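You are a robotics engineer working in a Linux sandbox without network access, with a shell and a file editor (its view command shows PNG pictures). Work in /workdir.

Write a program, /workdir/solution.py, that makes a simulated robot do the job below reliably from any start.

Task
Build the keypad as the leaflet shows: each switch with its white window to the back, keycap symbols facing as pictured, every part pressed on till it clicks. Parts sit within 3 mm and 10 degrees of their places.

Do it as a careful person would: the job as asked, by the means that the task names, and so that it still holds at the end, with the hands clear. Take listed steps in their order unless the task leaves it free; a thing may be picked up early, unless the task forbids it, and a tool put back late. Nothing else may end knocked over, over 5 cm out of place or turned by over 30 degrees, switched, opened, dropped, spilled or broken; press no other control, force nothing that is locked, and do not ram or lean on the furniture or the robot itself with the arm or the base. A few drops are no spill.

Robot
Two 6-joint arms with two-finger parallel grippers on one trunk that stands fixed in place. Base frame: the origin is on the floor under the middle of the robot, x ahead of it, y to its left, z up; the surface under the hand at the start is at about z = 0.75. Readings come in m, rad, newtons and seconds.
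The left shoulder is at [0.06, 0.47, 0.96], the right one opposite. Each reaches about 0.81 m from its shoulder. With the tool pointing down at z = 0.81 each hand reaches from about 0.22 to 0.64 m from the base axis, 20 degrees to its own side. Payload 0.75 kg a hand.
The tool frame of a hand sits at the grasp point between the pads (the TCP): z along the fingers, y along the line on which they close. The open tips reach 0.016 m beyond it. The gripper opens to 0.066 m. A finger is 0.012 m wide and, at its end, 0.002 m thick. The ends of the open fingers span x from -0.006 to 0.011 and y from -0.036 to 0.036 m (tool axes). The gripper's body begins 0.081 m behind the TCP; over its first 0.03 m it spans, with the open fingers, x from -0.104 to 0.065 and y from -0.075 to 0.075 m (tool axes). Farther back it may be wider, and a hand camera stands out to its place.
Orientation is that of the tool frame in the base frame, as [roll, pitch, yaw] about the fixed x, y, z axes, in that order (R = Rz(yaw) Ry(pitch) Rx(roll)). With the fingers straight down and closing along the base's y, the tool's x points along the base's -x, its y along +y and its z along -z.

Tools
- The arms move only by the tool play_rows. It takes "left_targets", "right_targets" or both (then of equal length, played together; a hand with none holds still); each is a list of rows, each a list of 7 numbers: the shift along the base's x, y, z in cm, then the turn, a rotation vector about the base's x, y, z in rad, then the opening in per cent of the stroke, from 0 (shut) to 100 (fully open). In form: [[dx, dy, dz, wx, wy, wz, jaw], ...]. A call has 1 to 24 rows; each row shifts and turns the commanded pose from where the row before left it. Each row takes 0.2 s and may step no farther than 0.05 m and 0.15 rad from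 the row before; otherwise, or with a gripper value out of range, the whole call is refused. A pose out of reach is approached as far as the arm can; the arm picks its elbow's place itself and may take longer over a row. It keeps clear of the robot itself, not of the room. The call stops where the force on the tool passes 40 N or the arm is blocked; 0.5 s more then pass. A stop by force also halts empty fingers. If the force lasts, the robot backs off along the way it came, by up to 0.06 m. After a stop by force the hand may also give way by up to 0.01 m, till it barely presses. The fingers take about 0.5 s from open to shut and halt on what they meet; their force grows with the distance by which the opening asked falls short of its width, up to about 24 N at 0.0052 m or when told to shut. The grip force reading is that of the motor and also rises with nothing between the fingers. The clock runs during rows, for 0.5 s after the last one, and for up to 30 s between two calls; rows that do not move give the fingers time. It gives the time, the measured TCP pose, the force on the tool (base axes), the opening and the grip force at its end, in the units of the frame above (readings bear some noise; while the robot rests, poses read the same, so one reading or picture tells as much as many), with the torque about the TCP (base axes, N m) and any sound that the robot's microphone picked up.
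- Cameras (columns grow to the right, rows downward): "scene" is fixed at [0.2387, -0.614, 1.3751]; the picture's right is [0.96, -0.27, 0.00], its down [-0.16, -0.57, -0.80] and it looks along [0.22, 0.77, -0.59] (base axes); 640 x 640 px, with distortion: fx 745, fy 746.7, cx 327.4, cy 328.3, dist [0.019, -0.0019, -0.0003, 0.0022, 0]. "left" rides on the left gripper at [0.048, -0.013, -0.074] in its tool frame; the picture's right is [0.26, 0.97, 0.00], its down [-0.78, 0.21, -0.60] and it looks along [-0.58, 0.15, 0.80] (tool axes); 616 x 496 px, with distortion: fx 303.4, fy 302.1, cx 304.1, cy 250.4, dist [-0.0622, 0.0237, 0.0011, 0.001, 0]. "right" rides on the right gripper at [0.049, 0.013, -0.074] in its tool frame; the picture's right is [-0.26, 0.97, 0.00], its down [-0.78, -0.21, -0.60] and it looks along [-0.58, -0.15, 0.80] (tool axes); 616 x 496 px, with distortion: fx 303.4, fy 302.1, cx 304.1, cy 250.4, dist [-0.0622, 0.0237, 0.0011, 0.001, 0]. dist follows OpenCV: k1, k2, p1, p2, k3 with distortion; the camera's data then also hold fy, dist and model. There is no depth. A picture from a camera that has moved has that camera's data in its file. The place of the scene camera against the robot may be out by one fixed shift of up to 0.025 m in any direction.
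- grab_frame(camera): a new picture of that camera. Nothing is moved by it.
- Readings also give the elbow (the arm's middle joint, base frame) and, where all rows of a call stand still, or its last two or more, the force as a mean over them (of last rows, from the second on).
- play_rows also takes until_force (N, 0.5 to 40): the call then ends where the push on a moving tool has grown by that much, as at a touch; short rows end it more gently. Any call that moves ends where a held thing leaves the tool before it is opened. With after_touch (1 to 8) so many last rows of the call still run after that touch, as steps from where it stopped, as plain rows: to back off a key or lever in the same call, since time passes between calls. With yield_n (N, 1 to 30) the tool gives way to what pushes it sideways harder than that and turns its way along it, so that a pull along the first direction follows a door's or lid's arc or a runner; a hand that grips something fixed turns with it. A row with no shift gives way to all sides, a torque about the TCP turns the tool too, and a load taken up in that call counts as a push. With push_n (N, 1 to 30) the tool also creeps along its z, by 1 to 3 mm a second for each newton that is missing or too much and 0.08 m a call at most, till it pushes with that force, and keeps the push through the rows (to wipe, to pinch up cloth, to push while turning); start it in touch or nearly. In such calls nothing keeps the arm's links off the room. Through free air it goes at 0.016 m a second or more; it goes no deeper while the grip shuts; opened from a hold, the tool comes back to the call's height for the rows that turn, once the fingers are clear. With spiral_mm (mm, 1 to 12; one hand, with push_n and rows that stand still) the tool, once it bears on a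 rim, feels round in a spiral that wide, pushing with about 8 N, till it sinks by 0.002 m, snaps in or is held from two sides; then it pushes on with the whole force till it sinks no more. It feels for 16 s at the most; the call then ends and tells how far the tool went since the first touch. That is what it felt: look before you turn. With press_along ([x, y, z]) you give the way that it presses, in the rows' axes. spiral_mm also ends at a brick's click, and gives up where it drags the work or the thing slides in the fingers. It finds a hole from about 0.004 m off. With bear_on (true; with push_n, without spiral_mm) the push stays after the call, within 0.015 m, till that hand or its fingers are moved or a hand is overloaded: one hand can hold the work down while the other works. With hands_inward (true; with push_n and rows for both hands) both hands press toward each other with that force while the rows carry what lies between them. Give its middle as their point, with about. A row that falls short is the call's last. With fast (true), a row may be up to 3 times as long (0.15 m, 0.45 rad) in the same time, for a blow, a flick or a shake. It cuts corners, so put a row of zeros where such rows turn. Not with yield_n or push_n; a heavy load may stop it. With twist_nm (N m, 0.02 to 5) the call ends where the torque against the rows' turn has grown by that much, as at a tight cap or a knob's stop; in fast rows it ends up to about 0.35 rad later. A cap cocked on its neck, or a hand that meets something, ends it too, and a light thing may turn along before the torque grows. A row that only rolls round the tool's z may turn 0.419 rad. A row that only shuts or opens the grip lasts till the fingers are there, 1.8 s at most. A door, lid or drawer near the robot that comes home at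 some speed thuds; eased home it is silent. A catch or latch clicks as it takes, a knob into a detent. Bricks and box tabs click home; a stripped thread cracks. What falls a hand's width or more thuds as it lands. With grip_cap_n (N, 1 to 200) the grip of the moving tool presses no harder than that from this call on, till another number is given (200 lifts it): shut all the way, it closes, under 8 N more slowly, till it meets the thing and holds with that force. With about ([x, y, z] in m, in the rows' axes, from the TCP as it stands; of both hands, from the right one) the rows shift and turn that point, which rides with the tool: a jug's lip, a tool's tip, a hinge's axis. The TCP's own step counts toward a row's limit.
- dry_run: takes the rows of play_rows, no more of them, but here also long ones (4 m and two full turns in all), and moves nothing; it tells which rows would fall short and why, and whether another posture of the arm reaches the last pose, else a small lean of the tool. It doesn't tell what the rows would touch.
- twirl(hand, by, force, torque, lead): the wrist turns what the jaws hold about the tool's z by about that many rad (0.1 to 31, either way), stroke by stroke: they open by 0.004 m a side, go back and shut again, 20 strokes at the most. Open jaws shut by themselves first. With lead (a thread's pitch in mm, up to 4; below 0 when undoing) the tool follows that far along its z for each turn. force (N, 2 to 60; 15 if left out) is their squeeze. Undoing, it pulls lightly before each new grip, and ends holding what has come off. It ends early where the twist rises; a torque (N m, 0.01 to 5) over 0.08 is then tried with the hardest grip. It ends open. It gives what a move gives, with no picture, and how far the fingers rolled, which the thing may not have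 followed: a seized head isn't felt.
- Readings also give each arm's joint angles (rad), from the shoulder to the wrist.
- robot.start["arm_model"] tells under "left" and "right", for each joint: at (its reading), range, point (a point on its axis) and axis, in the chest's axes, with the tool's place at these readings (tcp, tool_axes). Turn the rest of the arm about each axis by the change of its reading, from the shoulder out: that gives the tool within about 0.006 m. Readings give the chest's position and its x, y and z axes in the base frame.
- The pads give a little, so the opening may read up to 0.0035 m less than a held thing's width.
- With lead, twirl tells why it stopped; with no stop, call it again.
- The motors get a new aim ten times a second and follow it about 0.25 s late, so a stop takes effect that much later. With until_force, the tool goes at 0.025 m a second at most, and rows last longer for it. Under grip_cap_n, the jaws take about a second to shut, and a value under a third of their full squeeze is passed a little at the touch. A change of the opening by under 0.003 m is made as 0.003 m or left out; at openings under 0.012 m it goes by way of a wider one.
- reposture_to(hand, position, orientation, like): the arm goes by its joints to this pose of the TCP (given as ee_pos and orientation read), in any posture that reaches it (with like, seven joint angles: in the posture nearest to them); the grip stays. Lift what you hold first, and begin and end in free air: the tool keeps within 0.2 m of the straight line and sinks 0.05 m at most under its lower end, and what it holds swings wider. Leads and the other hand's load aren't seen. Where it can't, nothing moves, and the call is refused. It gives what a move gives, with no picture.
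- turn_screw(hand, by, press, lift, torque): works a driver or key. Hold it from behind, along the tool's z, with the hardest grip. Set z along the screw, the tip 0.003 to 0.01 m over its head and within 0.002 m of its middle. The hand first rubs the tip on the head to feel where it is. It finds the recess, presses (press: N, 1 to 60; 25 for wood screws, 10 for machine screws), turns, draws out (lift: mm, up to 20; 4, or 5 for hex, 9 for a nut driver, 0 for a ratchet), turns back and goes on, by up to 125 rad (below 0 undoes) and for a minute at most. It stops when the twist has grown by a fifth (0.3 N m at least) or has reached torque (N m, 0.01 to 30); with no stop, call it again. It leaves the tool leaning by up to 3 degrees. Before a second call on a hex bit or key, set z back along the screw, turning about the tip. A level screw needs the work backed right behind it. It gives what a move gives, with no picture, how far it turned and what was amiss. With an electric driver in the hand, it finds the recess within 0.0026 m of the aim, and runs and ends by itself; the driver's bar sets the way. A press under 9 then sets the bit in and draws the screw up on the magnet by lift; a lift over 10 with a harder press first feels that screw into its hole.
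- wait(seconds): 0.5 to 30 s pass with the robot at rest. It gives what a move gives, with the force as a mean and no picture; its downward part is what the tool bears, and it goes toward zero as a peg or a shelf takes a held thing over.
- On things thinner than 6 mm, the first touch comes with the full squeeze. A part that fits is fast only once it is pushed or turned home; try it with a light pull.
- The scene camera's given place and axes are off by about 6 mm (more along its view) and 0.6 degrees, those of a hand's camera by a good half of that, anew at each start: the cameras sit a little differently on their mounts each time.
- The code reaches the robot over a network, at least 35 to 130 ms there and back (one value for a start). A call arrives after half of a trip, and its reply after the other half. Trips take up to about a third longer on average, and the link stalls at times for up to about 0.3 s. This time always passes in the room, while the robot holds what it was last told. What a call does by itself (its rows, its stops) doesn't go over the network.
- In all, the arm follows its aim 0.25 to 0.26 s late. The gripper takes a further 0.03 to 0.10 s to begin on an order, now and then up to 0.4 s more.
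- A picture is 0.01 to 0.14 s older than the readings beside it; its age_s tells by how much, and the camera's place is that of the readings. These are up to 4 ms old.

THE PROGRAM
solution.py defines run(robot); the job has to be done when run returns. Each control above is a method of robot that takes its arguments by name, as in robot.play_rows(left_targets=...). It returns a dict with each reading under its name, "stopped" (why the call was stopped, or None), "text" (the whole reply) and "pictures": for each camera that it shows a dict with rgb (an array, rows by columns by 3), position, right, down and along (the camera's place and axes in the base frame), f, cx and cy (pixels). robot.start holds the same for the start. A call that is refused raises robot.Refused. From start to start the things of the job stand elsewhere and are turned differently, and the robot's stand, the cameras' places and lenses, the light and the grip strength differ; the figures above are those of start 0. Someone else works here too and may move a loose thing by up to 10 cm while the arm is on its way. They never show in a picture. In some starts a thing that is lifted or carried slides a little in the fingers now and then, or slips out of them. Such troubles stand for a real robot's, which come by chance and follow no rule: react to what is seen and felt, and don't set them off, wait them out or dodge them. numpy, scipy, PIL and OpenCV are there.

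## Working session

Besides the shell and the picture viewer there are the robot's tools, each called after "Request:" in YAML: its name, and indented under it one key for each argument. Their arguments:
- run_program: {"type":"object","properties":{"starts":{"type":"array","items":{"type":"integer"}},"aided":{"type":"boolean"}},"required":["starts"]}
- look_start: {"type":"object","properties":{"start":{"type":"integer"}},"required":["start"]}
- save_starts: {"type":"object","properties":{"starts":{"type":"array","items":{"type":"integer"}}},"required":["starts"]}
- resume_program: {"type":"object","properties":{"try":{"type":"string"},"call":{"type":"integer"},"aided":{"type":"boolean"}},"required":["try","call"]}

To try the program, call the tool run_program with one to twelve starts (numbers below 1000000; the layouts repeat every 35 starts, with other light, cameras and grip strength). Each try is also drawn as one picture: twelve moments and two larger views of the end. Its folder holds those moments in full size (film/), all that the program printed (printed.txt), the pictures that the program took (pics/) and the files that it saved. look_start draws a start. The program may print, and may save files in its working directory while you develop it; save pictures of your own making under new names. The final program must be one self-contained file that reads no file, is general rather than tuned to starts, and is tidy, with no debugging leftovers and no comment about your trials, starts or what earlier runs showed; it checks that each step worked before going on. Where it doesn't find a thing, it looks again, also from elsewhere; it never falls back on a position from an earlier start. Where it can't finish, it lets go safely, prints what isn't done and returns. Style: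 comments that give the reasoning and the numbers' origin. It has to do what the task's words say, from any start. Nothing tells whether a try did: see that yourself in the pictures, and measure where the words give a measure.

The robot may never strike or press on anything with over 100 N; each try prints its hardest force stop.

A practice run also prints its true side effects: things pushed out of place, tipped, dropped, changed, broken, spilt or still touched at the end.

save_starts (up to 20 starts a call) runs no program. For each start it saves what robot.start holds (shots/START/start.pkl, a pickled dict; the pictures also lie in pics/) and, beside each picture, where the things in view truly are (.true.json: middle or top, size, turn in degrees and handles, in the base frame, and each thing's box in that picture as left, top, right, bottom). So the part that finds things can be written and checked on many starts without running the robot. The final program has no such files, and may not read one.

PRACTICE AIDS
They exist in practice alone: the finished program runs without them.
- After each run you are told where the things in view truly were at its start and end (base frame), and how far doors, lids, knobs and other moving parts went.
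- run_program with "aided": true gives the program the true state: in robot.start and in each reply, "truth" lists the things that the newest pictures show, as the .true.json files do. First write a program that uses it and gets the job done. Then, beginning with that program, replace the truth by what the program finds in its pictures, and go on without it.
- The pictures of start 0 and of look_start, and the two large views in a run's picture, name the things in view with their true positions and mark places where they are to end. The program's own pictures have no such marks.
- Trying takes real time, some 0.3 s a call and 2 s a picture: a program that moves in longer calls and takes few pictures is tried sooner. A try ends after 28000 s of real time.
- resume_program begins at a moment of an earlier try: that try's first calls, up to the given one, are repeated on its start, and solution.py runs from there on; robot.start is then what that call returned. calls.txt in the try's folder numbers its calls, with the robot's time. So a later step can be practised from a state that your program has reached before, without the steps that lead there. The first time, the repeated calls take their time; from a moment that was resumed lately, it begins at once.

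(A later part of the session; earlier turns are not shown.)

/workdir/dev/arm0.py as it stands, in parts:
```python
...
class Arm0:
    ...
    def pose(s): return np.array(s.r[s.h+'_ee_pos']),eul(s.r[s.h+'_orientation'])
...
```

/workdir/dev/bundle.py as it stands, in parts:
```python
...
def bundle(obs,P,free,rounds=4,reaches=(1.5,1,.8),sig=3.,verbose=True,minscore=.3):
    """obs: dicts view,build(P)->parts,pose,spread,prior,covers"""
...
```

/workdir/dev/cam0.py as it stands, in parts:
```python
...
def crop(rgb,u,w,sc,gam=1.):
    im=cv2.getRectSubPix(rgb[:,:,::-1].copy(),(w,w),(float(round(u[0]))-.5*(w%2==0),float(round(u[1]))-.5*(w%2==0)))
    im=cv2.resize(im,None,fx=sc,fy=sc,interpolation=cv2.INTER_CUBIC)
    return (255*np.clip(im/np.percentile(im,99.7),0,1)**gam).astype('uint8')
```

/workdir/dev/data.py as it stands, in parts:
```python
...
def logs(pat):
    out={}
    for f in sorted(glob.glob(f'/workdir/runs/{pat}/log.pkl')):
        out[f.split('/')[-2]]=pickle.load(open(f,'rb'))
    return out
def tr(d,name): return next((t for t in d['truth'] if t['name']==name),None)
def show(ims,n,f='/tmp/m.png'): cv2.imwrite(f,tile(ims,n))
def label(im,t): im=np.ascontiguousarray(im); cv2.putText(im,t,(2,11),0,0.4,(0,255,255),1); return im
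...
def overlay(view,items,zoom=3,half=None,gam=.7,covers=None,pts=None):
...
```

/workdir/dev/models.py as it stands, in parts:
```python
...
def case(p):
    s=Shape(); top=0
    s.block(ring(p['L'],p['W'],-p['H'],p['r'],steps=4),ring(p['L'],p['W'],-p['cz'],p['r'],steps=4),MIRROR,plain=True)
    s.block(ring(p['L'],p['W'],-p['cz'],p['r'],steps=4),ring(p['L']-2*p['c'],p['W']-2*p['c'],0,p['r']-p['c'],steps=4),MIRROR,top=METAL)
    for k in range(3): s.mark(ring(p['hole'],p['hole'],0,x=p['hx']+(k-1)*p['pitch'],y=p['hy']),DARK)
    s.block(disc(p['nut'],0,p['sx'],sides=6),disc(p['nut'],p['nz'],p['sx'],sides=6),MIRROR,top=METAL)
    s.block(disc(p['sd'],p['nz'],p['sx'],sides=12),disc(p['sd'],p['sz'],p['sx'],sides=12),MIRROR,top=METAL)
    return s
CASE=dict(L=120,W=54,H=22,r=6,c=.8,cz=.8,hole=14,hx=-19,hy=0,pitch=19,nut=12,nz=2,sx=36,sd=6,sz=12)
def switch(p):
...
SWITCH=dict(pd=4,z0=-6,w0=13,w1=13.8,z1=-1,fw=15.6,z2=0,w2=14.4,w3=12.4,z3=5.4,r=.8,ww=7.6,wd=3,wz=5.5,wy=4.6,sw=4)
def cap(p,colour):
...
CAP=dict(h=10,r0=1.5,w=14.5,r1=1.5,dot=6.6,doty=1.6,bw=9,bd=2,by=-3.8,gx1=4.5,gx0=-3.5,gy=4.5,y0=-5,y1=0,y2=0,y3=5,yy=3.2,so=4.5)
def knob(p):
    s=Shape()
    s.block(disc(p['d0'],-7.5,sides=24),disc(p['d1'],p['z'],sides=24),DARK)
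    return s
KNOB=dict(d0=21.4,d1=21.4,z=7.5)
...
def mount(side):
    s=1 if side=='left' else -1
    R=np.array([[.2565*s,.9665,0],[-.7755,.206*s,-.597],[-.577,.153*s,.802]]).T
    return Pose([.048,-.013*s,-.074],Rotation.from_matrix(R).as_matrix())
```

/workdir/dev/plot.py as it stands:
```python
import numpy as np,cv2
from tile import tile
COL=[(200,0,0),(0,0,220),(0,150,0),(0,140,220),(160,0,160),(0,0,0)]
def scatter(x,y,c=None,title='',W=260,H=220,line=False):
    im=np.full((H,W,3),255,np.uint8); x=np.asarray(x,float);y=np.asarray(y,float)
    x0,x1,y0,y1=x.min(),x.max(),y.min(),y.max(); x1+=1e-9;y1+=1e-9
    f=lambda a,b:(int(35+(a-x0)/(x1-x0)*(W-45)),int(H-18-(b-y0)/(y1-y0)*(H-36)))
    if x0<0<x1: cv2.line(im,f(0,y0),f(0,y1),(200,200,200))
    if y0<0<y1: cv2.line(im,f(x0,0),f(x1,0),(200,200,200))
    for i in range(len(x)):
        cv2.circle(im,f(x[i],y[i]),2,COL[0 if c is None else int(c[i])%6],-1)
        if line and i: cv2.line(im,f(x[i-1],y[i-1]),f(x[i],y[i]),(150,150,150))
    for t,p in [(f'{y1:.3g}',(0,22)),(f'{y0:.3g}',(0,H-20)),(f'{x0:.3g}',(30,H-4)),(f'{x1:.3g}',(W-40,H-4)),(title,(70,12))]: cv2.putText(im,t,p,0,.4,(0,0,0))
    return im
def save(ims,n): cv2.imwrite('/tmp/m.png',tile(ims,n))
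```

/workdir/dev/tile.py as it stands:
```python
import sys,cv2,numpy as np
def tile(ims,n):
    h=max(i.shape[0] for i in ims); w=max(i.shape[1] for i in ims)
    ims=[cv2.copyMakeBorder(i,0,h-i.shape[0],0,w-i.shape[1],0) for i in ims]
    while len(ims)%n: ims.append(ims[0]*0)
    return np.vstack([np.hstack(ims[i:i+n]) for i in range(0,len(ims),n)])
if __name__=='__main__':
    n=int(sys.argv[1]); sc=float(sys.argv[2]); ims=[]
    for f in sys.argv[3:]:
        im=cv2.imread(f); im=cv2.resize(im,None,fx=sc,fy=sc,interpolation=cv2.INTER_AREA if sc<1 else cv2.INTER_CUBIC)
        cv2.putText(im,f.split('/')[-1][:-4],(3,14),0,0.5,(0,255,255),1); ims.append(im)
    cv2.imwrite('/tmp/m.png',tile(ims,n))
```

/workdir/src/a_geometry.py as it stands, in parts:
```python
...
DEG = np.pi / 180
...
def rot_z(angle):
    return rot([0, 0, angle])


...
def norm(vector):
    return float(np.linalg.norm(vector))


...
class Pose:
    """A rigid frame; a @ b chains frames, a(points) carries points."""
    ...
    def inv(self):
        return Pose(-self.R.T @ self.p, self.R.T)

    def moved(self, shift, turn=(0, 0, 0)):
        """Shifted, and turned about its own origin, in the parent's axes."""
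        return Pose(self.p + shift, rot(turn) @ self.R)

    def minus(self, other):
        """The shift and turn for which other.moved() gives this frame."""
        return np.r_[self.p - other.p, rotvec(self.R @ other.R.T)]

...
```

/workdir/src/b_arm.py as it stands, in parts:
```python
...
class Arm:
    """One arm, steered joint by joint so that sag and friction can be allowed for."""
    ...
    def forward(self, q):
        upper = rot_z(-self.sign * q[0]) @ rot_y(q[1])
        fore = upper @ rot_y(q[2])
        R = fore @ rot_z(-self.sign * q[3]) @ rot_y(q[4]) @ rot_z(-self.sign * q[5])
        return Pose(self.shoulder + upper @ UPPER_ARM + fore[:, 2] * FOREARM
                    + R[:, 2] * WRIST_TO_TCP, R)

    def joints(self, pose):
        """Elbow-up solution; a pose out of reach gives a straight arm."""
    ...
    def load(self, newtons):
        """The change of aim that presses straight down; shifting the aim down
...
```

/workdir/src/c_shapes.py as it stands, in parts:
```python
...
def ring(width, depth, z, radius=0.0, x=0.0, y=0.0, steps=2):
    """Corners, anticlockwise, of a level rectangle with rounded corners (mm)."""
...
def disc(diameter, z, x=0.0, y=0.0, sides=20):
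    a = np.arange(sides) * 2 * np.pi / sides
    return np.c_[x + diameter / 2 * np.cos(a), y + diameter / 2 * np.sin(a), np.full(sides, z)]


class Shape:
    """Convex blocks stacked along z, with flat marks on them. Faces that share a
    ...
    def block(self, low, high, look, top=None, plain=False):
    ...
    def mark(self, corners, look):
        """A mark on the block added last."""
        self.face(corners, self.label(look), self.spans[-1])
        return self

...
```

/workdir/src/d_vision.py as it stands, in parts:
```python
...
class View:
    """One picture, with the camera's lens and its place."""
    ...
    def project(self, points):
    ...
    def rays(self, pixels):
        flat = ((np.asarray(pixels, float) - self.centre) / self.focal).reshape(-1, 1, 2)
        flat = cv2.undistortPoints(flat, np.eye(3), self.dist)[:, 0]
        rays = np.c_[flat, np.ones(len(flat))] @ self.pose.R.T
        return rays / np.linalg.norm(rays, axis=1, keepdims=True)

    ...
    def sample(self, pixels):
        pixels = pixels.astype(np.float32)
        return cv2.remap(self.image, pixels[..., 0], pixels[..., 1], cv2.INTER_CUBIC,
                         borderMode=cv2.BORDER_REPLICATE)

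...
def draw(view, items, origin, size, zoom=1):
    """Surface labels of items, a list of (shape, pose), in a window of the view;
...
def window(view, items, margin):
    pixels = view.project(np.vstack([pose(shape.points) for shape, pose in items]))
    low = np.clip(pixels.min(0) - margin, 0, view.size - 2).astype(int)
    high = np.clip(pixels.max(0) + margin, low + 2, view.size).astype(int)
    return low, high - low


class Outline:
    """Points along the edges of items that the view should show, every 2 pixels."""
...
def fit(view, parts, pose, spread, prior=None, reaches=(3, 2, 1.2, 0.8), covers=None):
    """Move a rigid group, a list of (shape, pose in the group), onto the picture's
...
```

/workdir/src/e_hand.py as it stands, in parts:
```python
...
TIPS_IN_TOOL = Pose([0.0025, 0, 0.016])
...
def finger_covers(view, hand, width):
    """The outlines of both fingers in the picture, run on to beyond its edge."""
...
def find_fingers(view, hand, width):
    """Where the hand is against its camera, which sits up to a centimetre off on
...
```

```bash
cd /workdir && cat > /tmp/a.py <<'E'
import sys,time; sys.path.insert(0,'/workdir/dev')
from bundle import *
from models import *
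from findcase0 import *
out=pickle.load(open('/tmp/case2.pkl','rb'))
for o in out:
    o['view']=View(o['d']); o['view'].covers=o['covers']; o['build']=lambda P:[(case(P),Pose())]; o['spread']=[.02]*3+[9*DEG]*3
    o['pose']=Pose(o['view'].pose.p+(o['pose'].p-o['view'].pose.p)*.988,o['pose'].R)
P=dict(CASE,c=1,cz=1,pitch=19.05,hole=14.7,nz=1.5,sz=12.6,H=22,r=6)
P=bundle(out,P,[k for k in CASE if k not in ('pitch',)],rounds=5,reaches=(2,1,.8))
ims=[]
for o in out[:40:5]:
    v=o['view']; u=v.project(o['pose']([.036,0,.004])); 
    ims.append(label(crop(v.rgb,u,40,8),'') if (crop:=__import__('cam0').crop) else 0)
for o in out[:40:10]:
    v=o['view']; u=v.project(o['pose']([-.055,.022,0])); ims.append(crop(v.rgb,u,40,8))
show(ims,4)
for o in out: del o['view'],o['build']
pickle.dump(out,open('/tmp/case3.pkl','wb'))
E
python /tmp/a.py | sed 's/  */ /g'
cat > /tmp/b.py <<'E'
import sys; sys.path.insert(0,'/workdir/dev')
from data import *
from models import *
from e_hand import *
from b_arm import *
from scipy.optimize import least_squares
out=pickle.load(open('/tmp/case3.pkl','rb'))
G={}
for o in out: G.setdefault((o['s'],o['d']['cam']),[]).append(o)
for (s,cam),O in G.items():
    if len(O)<4: continue
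    a=Arm.__new__(Arm); a.sign=1 if cam=='left' else -1; a.shoulder=np.array([.06,.47*a.sign,.96])
    rows=[]
    for o in O:
        d=o['d']; t=tr(d,'keypad case'); true=Pose(np.r_[t['centre'][:2],.772],rot_z(t['yaw']*DEG)); v=View(d)
        hand_true=true@o['pose'].inv()@v.pose@o['M']; q=a.joints(v.pose@mount(cam).inv())
        rows.append((q,hand_true))
    def res(x): return np.r_[np.concatenate([h.minus((a.forward(q+x[:6])@TIPS_IN_TOOL).moved(x[6:9]))/np.r_[[.001]*3,[.3*DEG]*3] for q,h in rows]),x[:6]/(5*DEG),x[6:]/sg]
    print(s[4:],cam[0],'raw',np.mean([h.minus(a.forward(q)@TIPS_IN_TOOL)[:3] for q,h in rows],0)*1000,np.std([h.minus(a.forward(q)@TIPS_IN_TOOL)/np.r_[[.001]*3,[DEG]*3] for q,h in rows],0))
    for sg in (.001,.03):
        r=least_squares(res,np.zeros(9)); e=r.fun[:-9].reshape(-1,6)*[1,1,1,.3,.3,.3]
        print('    dq',r.x[:6]/DEG,'dp',r.x[6:]*1000,'rms',np.sqrt((e**2).mean(0)))
E
python /tmp/b.py | sed 's/  */ /g'
```

```text
score 0.77 n 52/52 rms 0.14 L=119.72 W=53.76 H=21.37 r=5.88 c=0.89 cz=0.96 hole=14.71 hx=-18.98 hy=0.02 nut=12.13 nz=1.23 sx=35.99 sd=6.05 sz=12.63
score 0.80 n 52/52 rms 0.14 L=119.37 W=53.45 H=21.19 r=5.71 c=0.73 cz=1.14 hole=14.71 hx=-18.97 hy=0.03 nut=12.29 nz=0.86 sx=35.99 sd=6.10 sz=12.66
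score 0.84 n 52/52 rms 0.13 L=119.03 W=53.12 H=21.38 r=5.55 c=0.57 cz=1.41 hole=14.71 hx=-18.96 hy=0.03 nut=12.41 nz=0.65 sx=36.01 sd=6.17 sz=12.69
score 0.88 n 52/52 rms 0.12 L=118.78 W=52.88 H=21.78 r=5.44 c=0.45 cz=1.67 hole=14.71 hx=-18.95 hy=0.02 nut=12.50 nz=0.59 sx=36.01 sd=6.24 sz=12.73
score 0.89 n 52/52 rms 0.11 L=118.64 W=52.74 H=22.21 r=5.38 c=0.39 cz=1.82 hole=14.71 hx=-18.95 hy=0.01 nut=12.58 nz=0.60 sx=36.03 sd=6.29 sz=12.76
sd L=0.14 W=0.10 H=0.41 r=0.10 c=0.05 cz=0.24 hole=0.02 hx=0.03 hy=0.02 nut=0.09 nz=0.15 sx=0.05 sd=0.10 sz=0.24
start11 l raw [-4.2 -1.3 4.5] [1.4 0.8 1. 0.3 0.2 0.5]
 dq [-1.7 -1.5 2.1 5.1 -1.6 -1.6] dp [-0.5 0.3 -0.1] rms [0.6 0.9 0.4 0.2 0.3 0. ]
 dq [-2.4 -0.6 0.6 5.1 -1.1 -2.2] dp [-8. -0.9 1. ] rms [0.7 0.3 0.2 0.1 0.3 0. ]
start21 l raw [ 3.3 3.3 -0.3] [0.7 0.7 0.9 0. 0.3 0.3]
 dq [ 1.1 0.5 -0.7 -3.9 1.4 -0.7] dp [ 0.4 -0.8 -0.1] rms [0.7 0.3 0.7 0.1 0.2 0. ]
 dq [ 0.1 -0.3 0.8 -3.9 0.7 -1.6] dp [-2.8 -9.5 0.2] rms [0.3 0.1 0.5 0.1 0.2 0. ]
start22 l raw [-1.6 -2.7 1.7] [0.6 1. 0.2 0.2 0.1 0.1]
 dq [ 0.6 -0.6 0.7 -0.8 -1.1 -0.5] dp [-0. 0.2 -0.1] rms [0.6 0.7 0.1 0.2 0.1 0. ]
 dq [ 1.8 -0.9 0.3 -0.8 -0.3 0.6] dp [ 8.5 6.3 -5.5] rms [0.4 0.7 0.1 0.2 0.1 0.1]
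start25 r raw [-0.4 4.3 -0.5] [0.8 0.4 0.6 0.3 0.1 0.5]
 dq [ 1.8 -0.2 0.4 -4. -1.4 -0.6] dp [-0.6 -0.5 -0.2] rms [0.5 0.4 0.2 0.3 0.1 0. ]
 dq [ 1.1 0.5 -0.7 -4. -1.2 -1.3] dp [-7.2 2.2 1.3] rms [0.3 0.3 0.1 0.2 0.1 0. ]
start27 r raw [-1.2 -2.5 1.1] [2.1 0.9 0.7 0.9 0.3 0.3]
 dq [-1.2 0.6 -1.3 2.8 2.1 -5.1] dp [-0.3 -0.7 0. ] rms [1.1 0.6 0.7 0.3 0.6 0.1]
 dq [ 0.1 0.9 -2.5 2.7 3. -3.8] dp [ 1.8 -11.5 -3.8] rms [0.6 0.7 0.7 0.4 0.5 0.1]
start32 l raw [-1.1 -0.4 -1.1] [0.4 0.5 0.3 0.6 0.4 0.1]
 dq [ 0.1 -0.1 0.4 -0.1 -0.5 4.5] dp [-0.6 0.3 -0.1] rms [0.6 0.5 0.3 0.2 0.2 0.1]
 dq [-0.3 0.2 -0.4 -0.1 -0.1 4.1] dp [-4.8 -1.8 -0.9] rms [0.5 0.5 0.2 0.2 0.2 0.1]
start34 l raw [-1.9 -1.3 -0.4] [1.1 0.6 1.2 0.3 0.5 0.3]
 dq [-0.2 -0.7 1.4 1. -1.2 3.7] dp [-0.4 0.2 0. ] rms [1. 0.8 0.7 0.3 0.3 0.1]
 dq [-1. -0.1 1.1 1. -1.5 2.9] dp [-8.3 -3.1 4.6] rms [1. 0.3 0.8 0.3 0.4 0.1]
start35 l raw [-2.8 -0.9 0.8] [1.3 0.8 0.6 0.3 0.5 0.1]
 dq [-0.3 -1. 1.5 1.3 -1.5 0.5] dp [-0.5 0.1 -0.2] rms [0.8 1.2 0.2 0.3 0.5 0. ]
 dq [-1.8 -0.5 0.5 1.3 -1.1 -1. ] dp [-12.1 -7.3 -0.7] rms [0.9 0.8 0.4 0.2 0.5 0.1]
start36 l raw [-1. -7.1 -1.1] [1.6 2. 0.4 0.3 0.4 0.2]
 dq [ 1.4 -0.1 0.7 -2.2 -2.2 2.5] dp [-0.8 0.2 0.2] rms [1.5 1.4 1. 0.3 0.2 0.1]
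 dq [ 0.2 0.8 -0.8 -2.2 -1.8 1.3] dp [-11.4 -3.1 1.3] rms [1.2 0.5 1.3 0.2 0.3 0.1]
start9 l raw [ -3.2 -10.6 1.5] [1.8 1.7 2.3 0.5 0.5 0.5]
 dq [ 1.8 -3.1 5.3 -1.6 -8. -0.6] dp [-3.6 3.1 -1.1] rms [3.5 1.5 1.7 0.1 0.5 0.2]
 dq [ 0.8 0.7 -1.7 -1.5 -5.2 -1.5] dp [-23.1 5.7 -2.6] rms [1. 0.4 0.5 0.1 0.4 0.2]
```

```bash
cd /workdir && cat > /tmp/a.py <<'E'
import sys,time; sys.path.insert(0,'/workdir/dev')
from bundle import *
from models import *
from e_hand import *
def build(name):
    if 'switch' in name: return lambda P:[(switch(P),Pose())]
    if 'keycap' in name: return lambda P:[(cap(P,name.split()[0]),Pose())]
    return lambda P:[(knob(P),Pose())]
def par(name): return SWITCH if 'switch' in name else CAP if 'keycap' in name else KNOB
out=[]
for s,L in {**logs('011_*'),**logs('006_*')}.items():
  M={}
  for d in L:
    cam=d.get('cam',d['hand'])
    if cam=='scene': continue
    if 'width' not in d: d['width']=d['r'][cam+'_grip_width']; d['cam']=cam
    v=View(d)
    if cam not in M:
        h,sc=find_fingers(v,v.pose@mount(cam).inv()@TIPS_IN_TOOL,d['width']); M[cam]=v.pose.inv()@h
    v.pose=v.pose@mount(cam).inv()@TIPS_IN_TOOL@M[cam].inv()
    v.covers=finger_covers(v,v.pose@M[cam],d['width'])
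    name=d['tag']; t=tr(d,name)
    if t is None or 'case' in name or t['tilt']: continue
    parts=build(name)(par(name)); p0=Pose(t['centre'],rot_z(t['yaw']*DEG))
    line=Outline(v,[(parts[0][0],p0)],[]); U=v.project(line.points)
    g=np.arange(-45,46,1.5); S=np.array(list(itertools.product(g,g)))
    W=U[::2]+S[:,None]; n=line.normals[::2]
    sc=np.tanh(np.linalg.norm(np.log(v.sample(W+1.5*n).clip(0)+12)-np.log(v.sample(W-1.5*n).clip(0)+12),axis=2)/.4).mean(1)
    sh=S[sc.argmax()]; p=Pose(v.pose.p+v.rays(v.project(p0.p)+sh)[0]*norm(p0.p-v.pose.p),p0.R)
    p,score=fit(v,parts,p,[.006]*3+[4*DEG]*3,reaches=(3,2,2,1.2,.8))
    out.append(dict(s=s,d=d,name=name,pose=p,prior=Pose(p0.p+(p.p-p0.p)*[1,1,0],p0.R),score=score,M=M[cam],covers=v.covers,cam=v.pose))
pickle.dump(out,open('/tmp/parts.pkl','wb'))
for k,P,free in (('switch',SWITCH,[k for k in SWITCH if k not in('fw','pd','z2')]),('keycap',CAP,[k for k in CAP if k not in ('so',)]),('knob',KNOB,['d0','z'])):
    O=[o for o in out if k in o['name']]
    for o in O:
        o['view']=View(o['d']); o['view'].pose=o['cam']; o['view'].covers=o['covers']; o['build']=build(o['name']); o['spread']=[.01]*3+[4*DEG]*3
    P=bundle(O,P,free,rounds=6,reaches=(2,1.2,.8),verbose=False)
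    P=bundle(O,P,free,rounds=1,reaches=(1.2,.8)); print(np.sort([o['score']*100//1 for o in O]))
    pickle.dump(P,open(f'/tmp/P_{k}.pkl','wb'))
    show([label(overlay(o['view'],[(o['build'](P)[0][0],o['pose'])],4,38 if o['s'][2]=='1' else 45),'%.2f'%o['score']) for o in O[::-max(1,len(O)//8)][:8]],4,f'/tmp/{k}.png')
for o in out: del o['view'],o['build']
pickle.dump(out,open('/tmp/parts.pkl','wb'))
E
python /tmp/a.py | sed 's/  */ /g'
```

```text
score 0.65 n 35/35 rms 0.18 z0=-5.60 w0=13.28 w1=13.67 z1=-0.08 w2=13.99 w3=12.96 z3=5.26 r=0.56 ww=7.95 wd=3.25 wz=5.31 wy=4.81 sw=3.77
sd z0=0.19 w0=0.15 w1=0.35 z1=2.98 w2=0.07 w3=0.06 z3=0.06 r=0.07 ww=0.08 wd=0.04 wz=0.07 wy=0.03 sw=0.06
[36. 39. 48. 52. 56. 59. 59. 61. 61. 62. 62. 62. 63. 63. 64. 64. 64. 65. 65. 65. 66. 67. 67. 70. 70. 70. 70. 70. 71. 71. 72. 74. 75. 75. 81.]
score 0.76 n 34/34 rms 0.15 h=9.38 r0=1.05 w=14.89 r1=1.00 dot=6.80 doty=1.73 bw=8.76 bd=2.00 by=-3.88 gx1=4.62 gx0=-3.47 gy=4.75 y0=-4.88 y1=-0.04 y2=0.18 y3=5.09 yy=3.52
sd h=0.08 r0=0.13 w=0.06 r1=0.11 dot=0.08 doty=0.06 bw=0.15 bd=0.05 by=0.04 gx1=0.21 gx0=0.09 gy=0.13 y0=0.13 y1=0.06 y2=0.12 y3=0.06 yy=0.07
[60. 63. 63. 64. 67. 67. 70. 70. 71. 72. 73. 73. 74. 74. 74. 75. 75. 75. 76. 78. 78. 79. 81. 82. 82. 82. 84. 84. 86. 86. 88. 89. 91. 97.]
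score 0.69 n 12/12 rms 0.17 d0=21.75 z=6.98
sd d0=0.18 z=0.18
[39. 41. 43. 53. 61. 65. 72. 73. 73. 73. 76. 81.]
```

```bash
cd /workdir && python -c "
import cv2,numpy as np
ims=[cv2.imread(f'/tmp/{k}.png') for k in ('switch','keycap')]
w=max(i.shape[1] for i in ims)
im=np.vstack([cv2.copyMakeBorder(i,0,0,0,w-i.shape[1],0) for i in ims]); cv2.imwrite('/tmp/m.png',cv2.resize(im,None,fx=.85,fy=.85,interpolation=cv2.INTER_AREA))"
```

```text
(no output)
```

View /tmp/m.png

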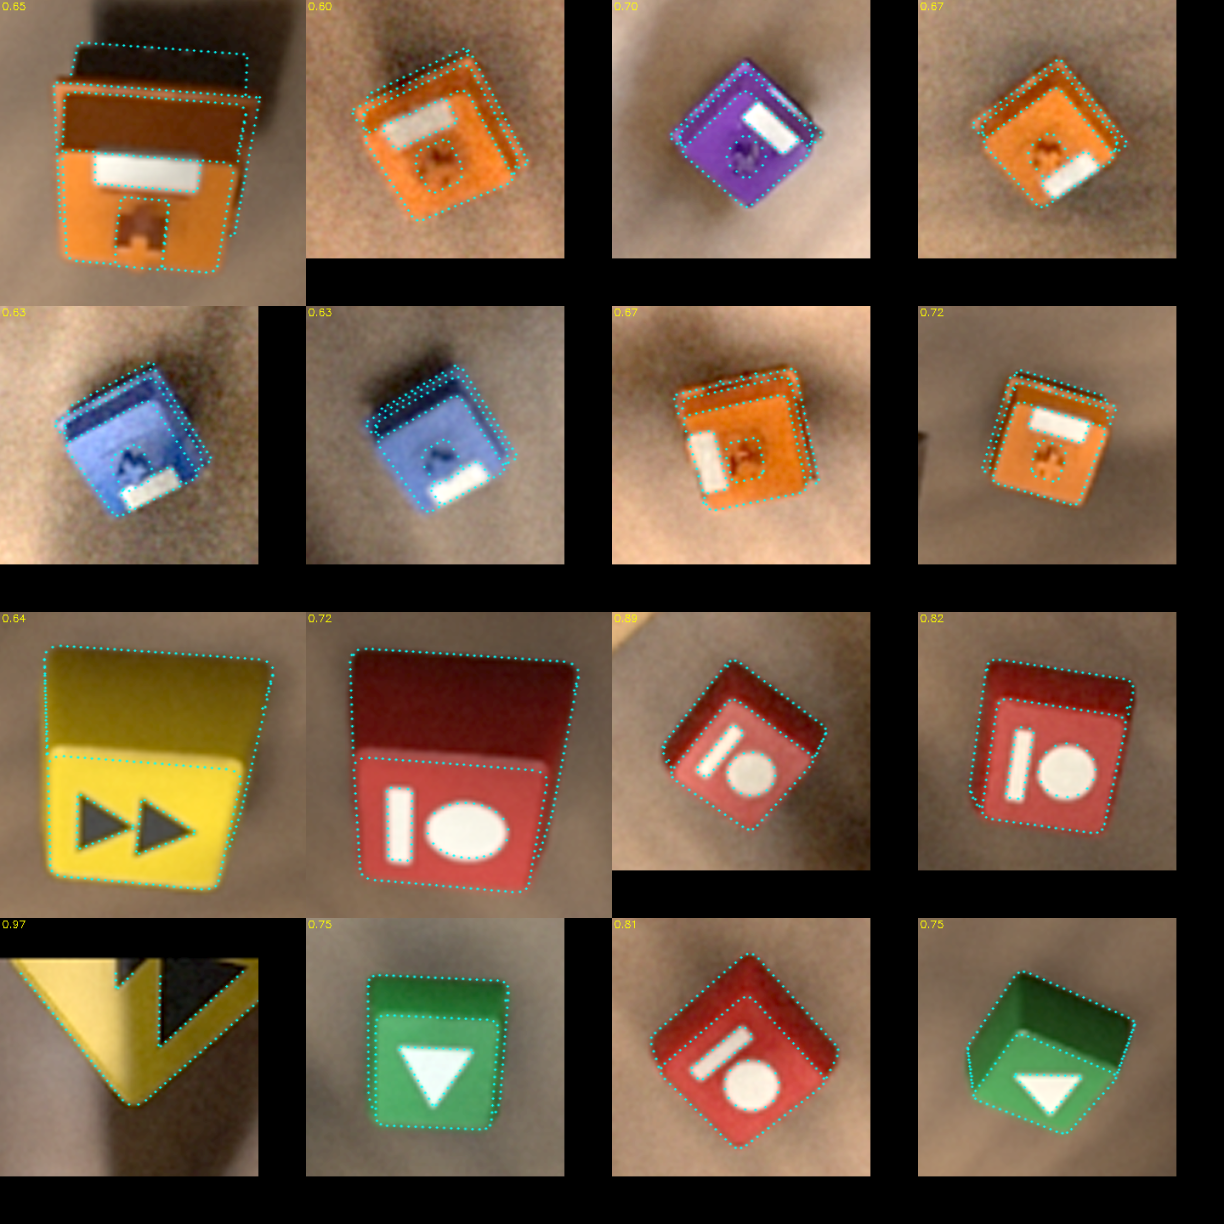

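```bash
cd /workdir && cat >> dev/models.py <<'E'
def cross(span,bar,z):
    a,b=span/2,bar/2
    return np.vstack([np.array([[a,-b,z],[a,b,z],[b,b,z]])@rot_z(k*np.pi/2).T for k in range(4)])
def switch(p):
    s=Shape()
    s.block(disc(p['pd'],-9,sides=8),disc(p['pd'],p['z0'],sides=8),DARK,plain=True)
    s.block(ring(p['w0'],p['w0'],p['z0']),ring(p['w1'],p['w1'],p['z1']),DARK,plain=True)
    s.block(ring(p['fw'],p['fw'],p['z1']),ring(p['fw'],p['fw'],p['z2']),BODY)
    s.block(ring(p['w2'],p['w2'],p['z2'],p['r'],steps=1),ring(p['w3'],p['w3'],p['z3'],p['r'],steps=1),BODY)
    s.block(ring(p['ww'],p['wd'],p['z3'],y=p['wy']),ring(p['ww'],p['wd'],p['wz'],y=p['wy']),WHITE,plain=True)
    s.block(cross(p['sw'],p['sb'],p['wz']),cross(p['sw'],p['sb'],p['sz']),MIRROR)
    return s
SWITCH=dict(pd=4,z0=-5.6,w0=13.3,w1=13.7,z1=-.8,fw=15.6,z2=0,w2=14,w3=13,z3=5.2,r=.6,ww=8,wd=3.2,wz=5.5,wy=4.8,sw=4,sb=1.2,sz=9)
def cap(p,colour):
    s=Shape(); z=p['h']-5
    s.block(ring(18,18,-5,p['r0']),ring(p['w'],p['w'],z-p['cz'],p['r1']),BODY)
    s.block(ring(p['w'],p['w'],z-p['cz'],p['r1']),ring(p['w2'],p['w2'],z,p['r1']),BODY,plain=True)
    if colour=='red':
        s.mark(disc(p['dot'],z,y=p['doty'],sides=16),WHITE); s.mark(ring(p['bw'],p['bd'],z,y=p['by']),WHITE)
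    if colour=='green':
        s.mark([(p['gx1'],0,z),(p['gx0'],p['gy'],z),(p['gx0'],-p['gy'],z)],WHITE)
    if colour=='yellow':
        s.mark([(p['y0'],0,z),(p['y1'],-p['yy'],z),(p['y1'],p['yy'],z)],DARK)
        s.mark([(p['y2'],0,z),(p['y3'],-p['yy'],z),(p['y3'],p['yy'],z)],DARK)
    return s
CAP=dict(h=9.8,cz=.7,r0=1.1,w=15.2,w2=14,r1=1.,dot=6.8,doty=1.7,bw=8.8,bd=2,by=-3.9,gx1=4.6,gx0=-3.5,gy=4.75,y0=-4.9,y1=0,y2=0.1,y3=5.1,yy=3.5)
E
cat > /tmp/a.py <<'E'
import sys,time; sys.path.insert(0,'/workdir/dev')
from bundle import *
from models import *
from e_hand import *
from plot import *
def build(name):
    if 'switch' in name: return lambda P:[(switch(P),Pose())]
    if 'keycap' in name: return lambda P:[(cap(P,name.split()[0]),Pose())]
    return lambda P:[(knob(P),Pose())]
out=pickle.load(open('/tmp/parts.pkl','rb'))
for k,P,free in (('switch',SWITCH,[k for k in SWITCH if k not in('fw','pd','z2','z1')]),('keycap',CAP,list(CAP)),('knob',KNOB,['d0','z'])):
    O=[o for o in out if k in o['name']]
    print(tr(O[0]['d'],O[0]['name'])['size'])
    for o in O:
        o['view']=View(o['d']); o['view'].pose=o['cam']; o['view'].covers=o['covers']; o['build']=build(o['name']); o['spread']=[.01]*3+[4*DEG]*3
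    P=bundle(O,P,free,rounds=8,reaches=(2,1.2,.8),verbose=False)
    P=bundle(O,P,free,rounds=1,reaches=(1.2,.8)); print(np.sort([o['score']*100//1 for o in O]))
    for o in O:
        v=o['view']; items=[(o['build'](P)[0][0],o['pose'])]; og,sz=window(v,items,25)
        c,looks,_=draw(v,items,og,sz); im=v.image[og[1]:og[1]+sz[1],og[0]:og[0]+sz[0]]
        m=lambda b:im[cv2.erode(b.astype('u1'),np.ones((3,3)))>0]
        o['px']={l:m(looks[c]==l) for l in (NOTHING,BODY,WHITE,DARK)}
    print('dz',np.array([(o['pose'].p[2]-tr(o['d'],o['name'])['centre'][2])*1000 for o in O]))
for o in out: del o['view'],o['build']
pickle.dump(out,open('/tmp/parts.pkl','wb'))
# chroma plot
COL=dict(blue=(255,80,0),orange=(0,130,255),purple=(200,0,160),yellow=(0,200,200),green=(0,170,0),red=(0,0,220),volume=(0,0,0))
im=np.full((900,900,3),255,'u1')
def put(px,col,n):
    if len(px)==0: return
    px=px[np.random.randint(len(px),size=n)].clip(0)+8; s=px.sum(1)
    for a,b in zip((px[:,0]-px[:,1])/s,(px[:,0]+px[:,1]-2*px[:,2])/s/1.732): cv2.circle(im,(int(380+a*650),int(480-b*650)),1,col,-1)
for o in out:
    put(o['px'][NOTHING],(150,150,150),60)
for o in out:
    put(o['px'][BODY],COL[o['name'].split()[0]],100); put(o['px'][WHITE],(255,200,200),10); put(o['px'][DARK],(0,0,0),10)
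cv2.drawMarker(im,(380,480),(0,0,0),0,900); cv2.imwrite('/tmp/m.png',im)
E
python /tmp/a.py | sed 's/  */ /g'
```

```text
[0.016, 0.016, 0.018]
score 0.74 n 35/35 rms 0.15 z0=-5.38 w0=13.46 w1=13.71 w2=13.78 w3=13.34 z3=5.30 r=0.64 ww=7.93 wd=3.25 wz=5.32 wy=4.75 sw=3.92 sb=1.18 sz=9.15
sd z0=0.18 w0=0.19 w1=0.45 w2=0.05 w3=0.06 z3=0.06 r=0.08 ww=0.06 wd=0.04 wz=0.07 wy=0.03 sw=0.13 sb=0.13 sz=0.14
[41. 44. 50. 57. 63. 63. 64. 66. 66. 66. 67. 67. 69. 70. 71. 71. 72. 73. 74. 74. 75. 75. 76. 76. 76. 76. 77. 79. 80. 80. 81. 81. 82. 83. 84.]
dz [ -0.5 -0.9 -0.1 -5.4 1.6 1. 0.4 0.9 1.2 2.5 2.1 0.3 2.3 2.4 0.9 3.4 3.6 4. 2.1 2. -2.5 -0.2 1.7 0.8 0.9 5.1 3.1 1.6
 1.3 -7.4 1.7 -12.7 -1.5 0.6 -0.4]
[0.018, 0.018, 0.01]
score 0.83 n 34/34 rms 0.15 h=9.21 cz=0.69 r0=1.04 w=14.88 w2=14.39 r1=0.90 dot=6.70 doty=1.63 bw=8.58 bd=1.98 by=-3.91 gx1=4.71 gx0=-3.47 gy=4.68 y0=-4.80 y1=-0.03 y2=0.21 y3=4.92 yy=3.47
sd h=0.07 cz=0.05 r0=0.13 w=0.05 w2=0.06 r1=0.08 dot=0.08 doty=0.05 bw=0.15 bd=0.06 by=0.04 gx1=0.19 gx0=0.08 gy=0.12 y0=0.11 y1=0.05 y2=0.10 y3=0.04 yy=0.06
[69. 70. 71. 72. 74. 74. 75. 77. 78. 78. 79. 80. 81. 82. 82. 83. 83. 83. 83. 83. 84. 84. 85. 86. 86. 86. 87. 87. 87. 88. 89. 90. 92. 94.]
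dz [ 1.8 3.4 -1.5 3.7 2.3 8.4 4.3 2.1 -0.2 3.8 4.2 1.5 2.7 1.4 0.6 -1.9 2.8 5.4 4. 4.7 7.2 0.6 3.1 4.3 1.9 0.8 2.3 -3.5 -1.3 2.6 2.4 1.5 2.7
 1. ]
[0.022, 0.022, 0.015]
score 0.69 n 12/12 rms 0.17 d0=21.74 z=6.92
sd d0=0.19 z=0.18
[37. 42. 42. 53. 61. 66. 72. 72. 72. 74. 77. 80.]
dz [-1.5 -0.5 -2.9 0.9 4.2 -1.5 -2.9 2.4 1.2 0.3 -0. -0.6]
```

View /tmp/m.png

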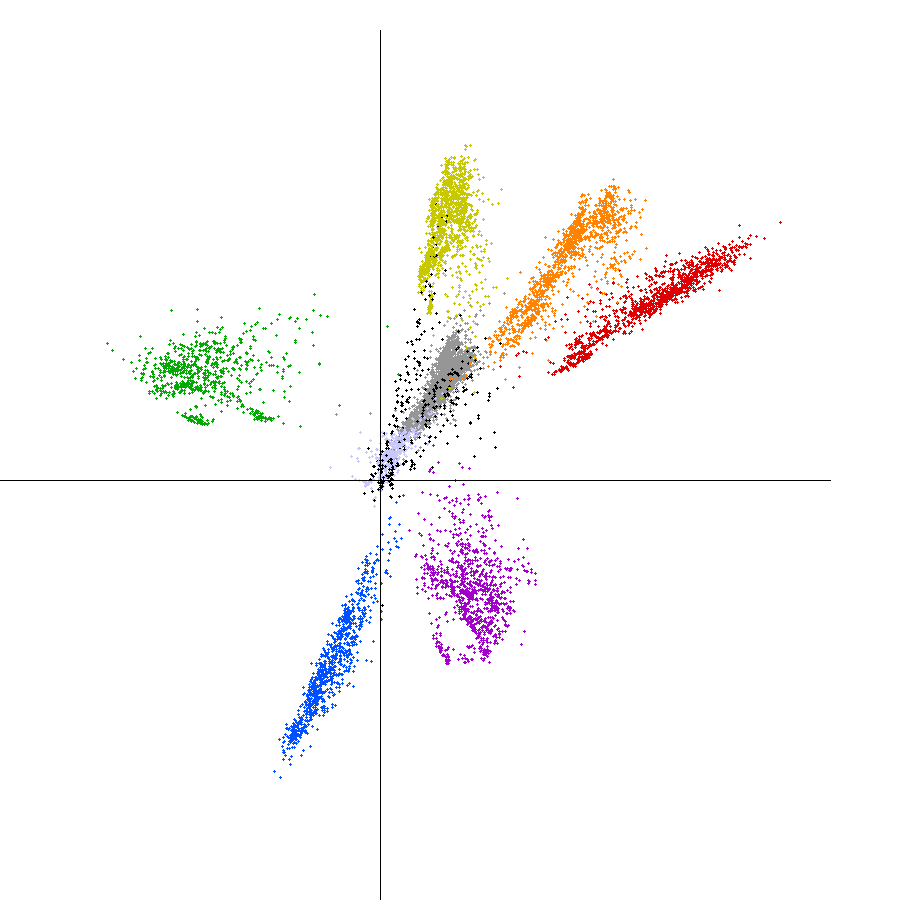

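```bash
cd /workdir && cat > /tmp/a.py <<'E'
import sys; sys.path.insert(0,'/workdir/dev')
from data import *
ims=[]
for s in ('011_start27','011_start9'):
    L=logs(s)[s]
    S=[d for d in L if d['tag']=='survey']
    ims+=[cv2.resize(d['rgb'][::-1,::-1,::-1],None,fx=.75,fy=.75,interpolation=cv2.INTER_AREA) for d in (S[0],S[1],S[2])]
show(ims,3)
E
python /tmp/a.py
```

```text
Traceback (most recent call last):
  File "/tmp/a.py", line 7, in <module>
    ims+=[cv2.resize(d['rgb'][::-1,::-1,::-1],None,fx=.75,fy=.75,interpolation=cv2.INTER_AREA) for d in (S[0],S[1],S[2])]
                                                                                                                   ~^^^
IndexError: list index out of range
```

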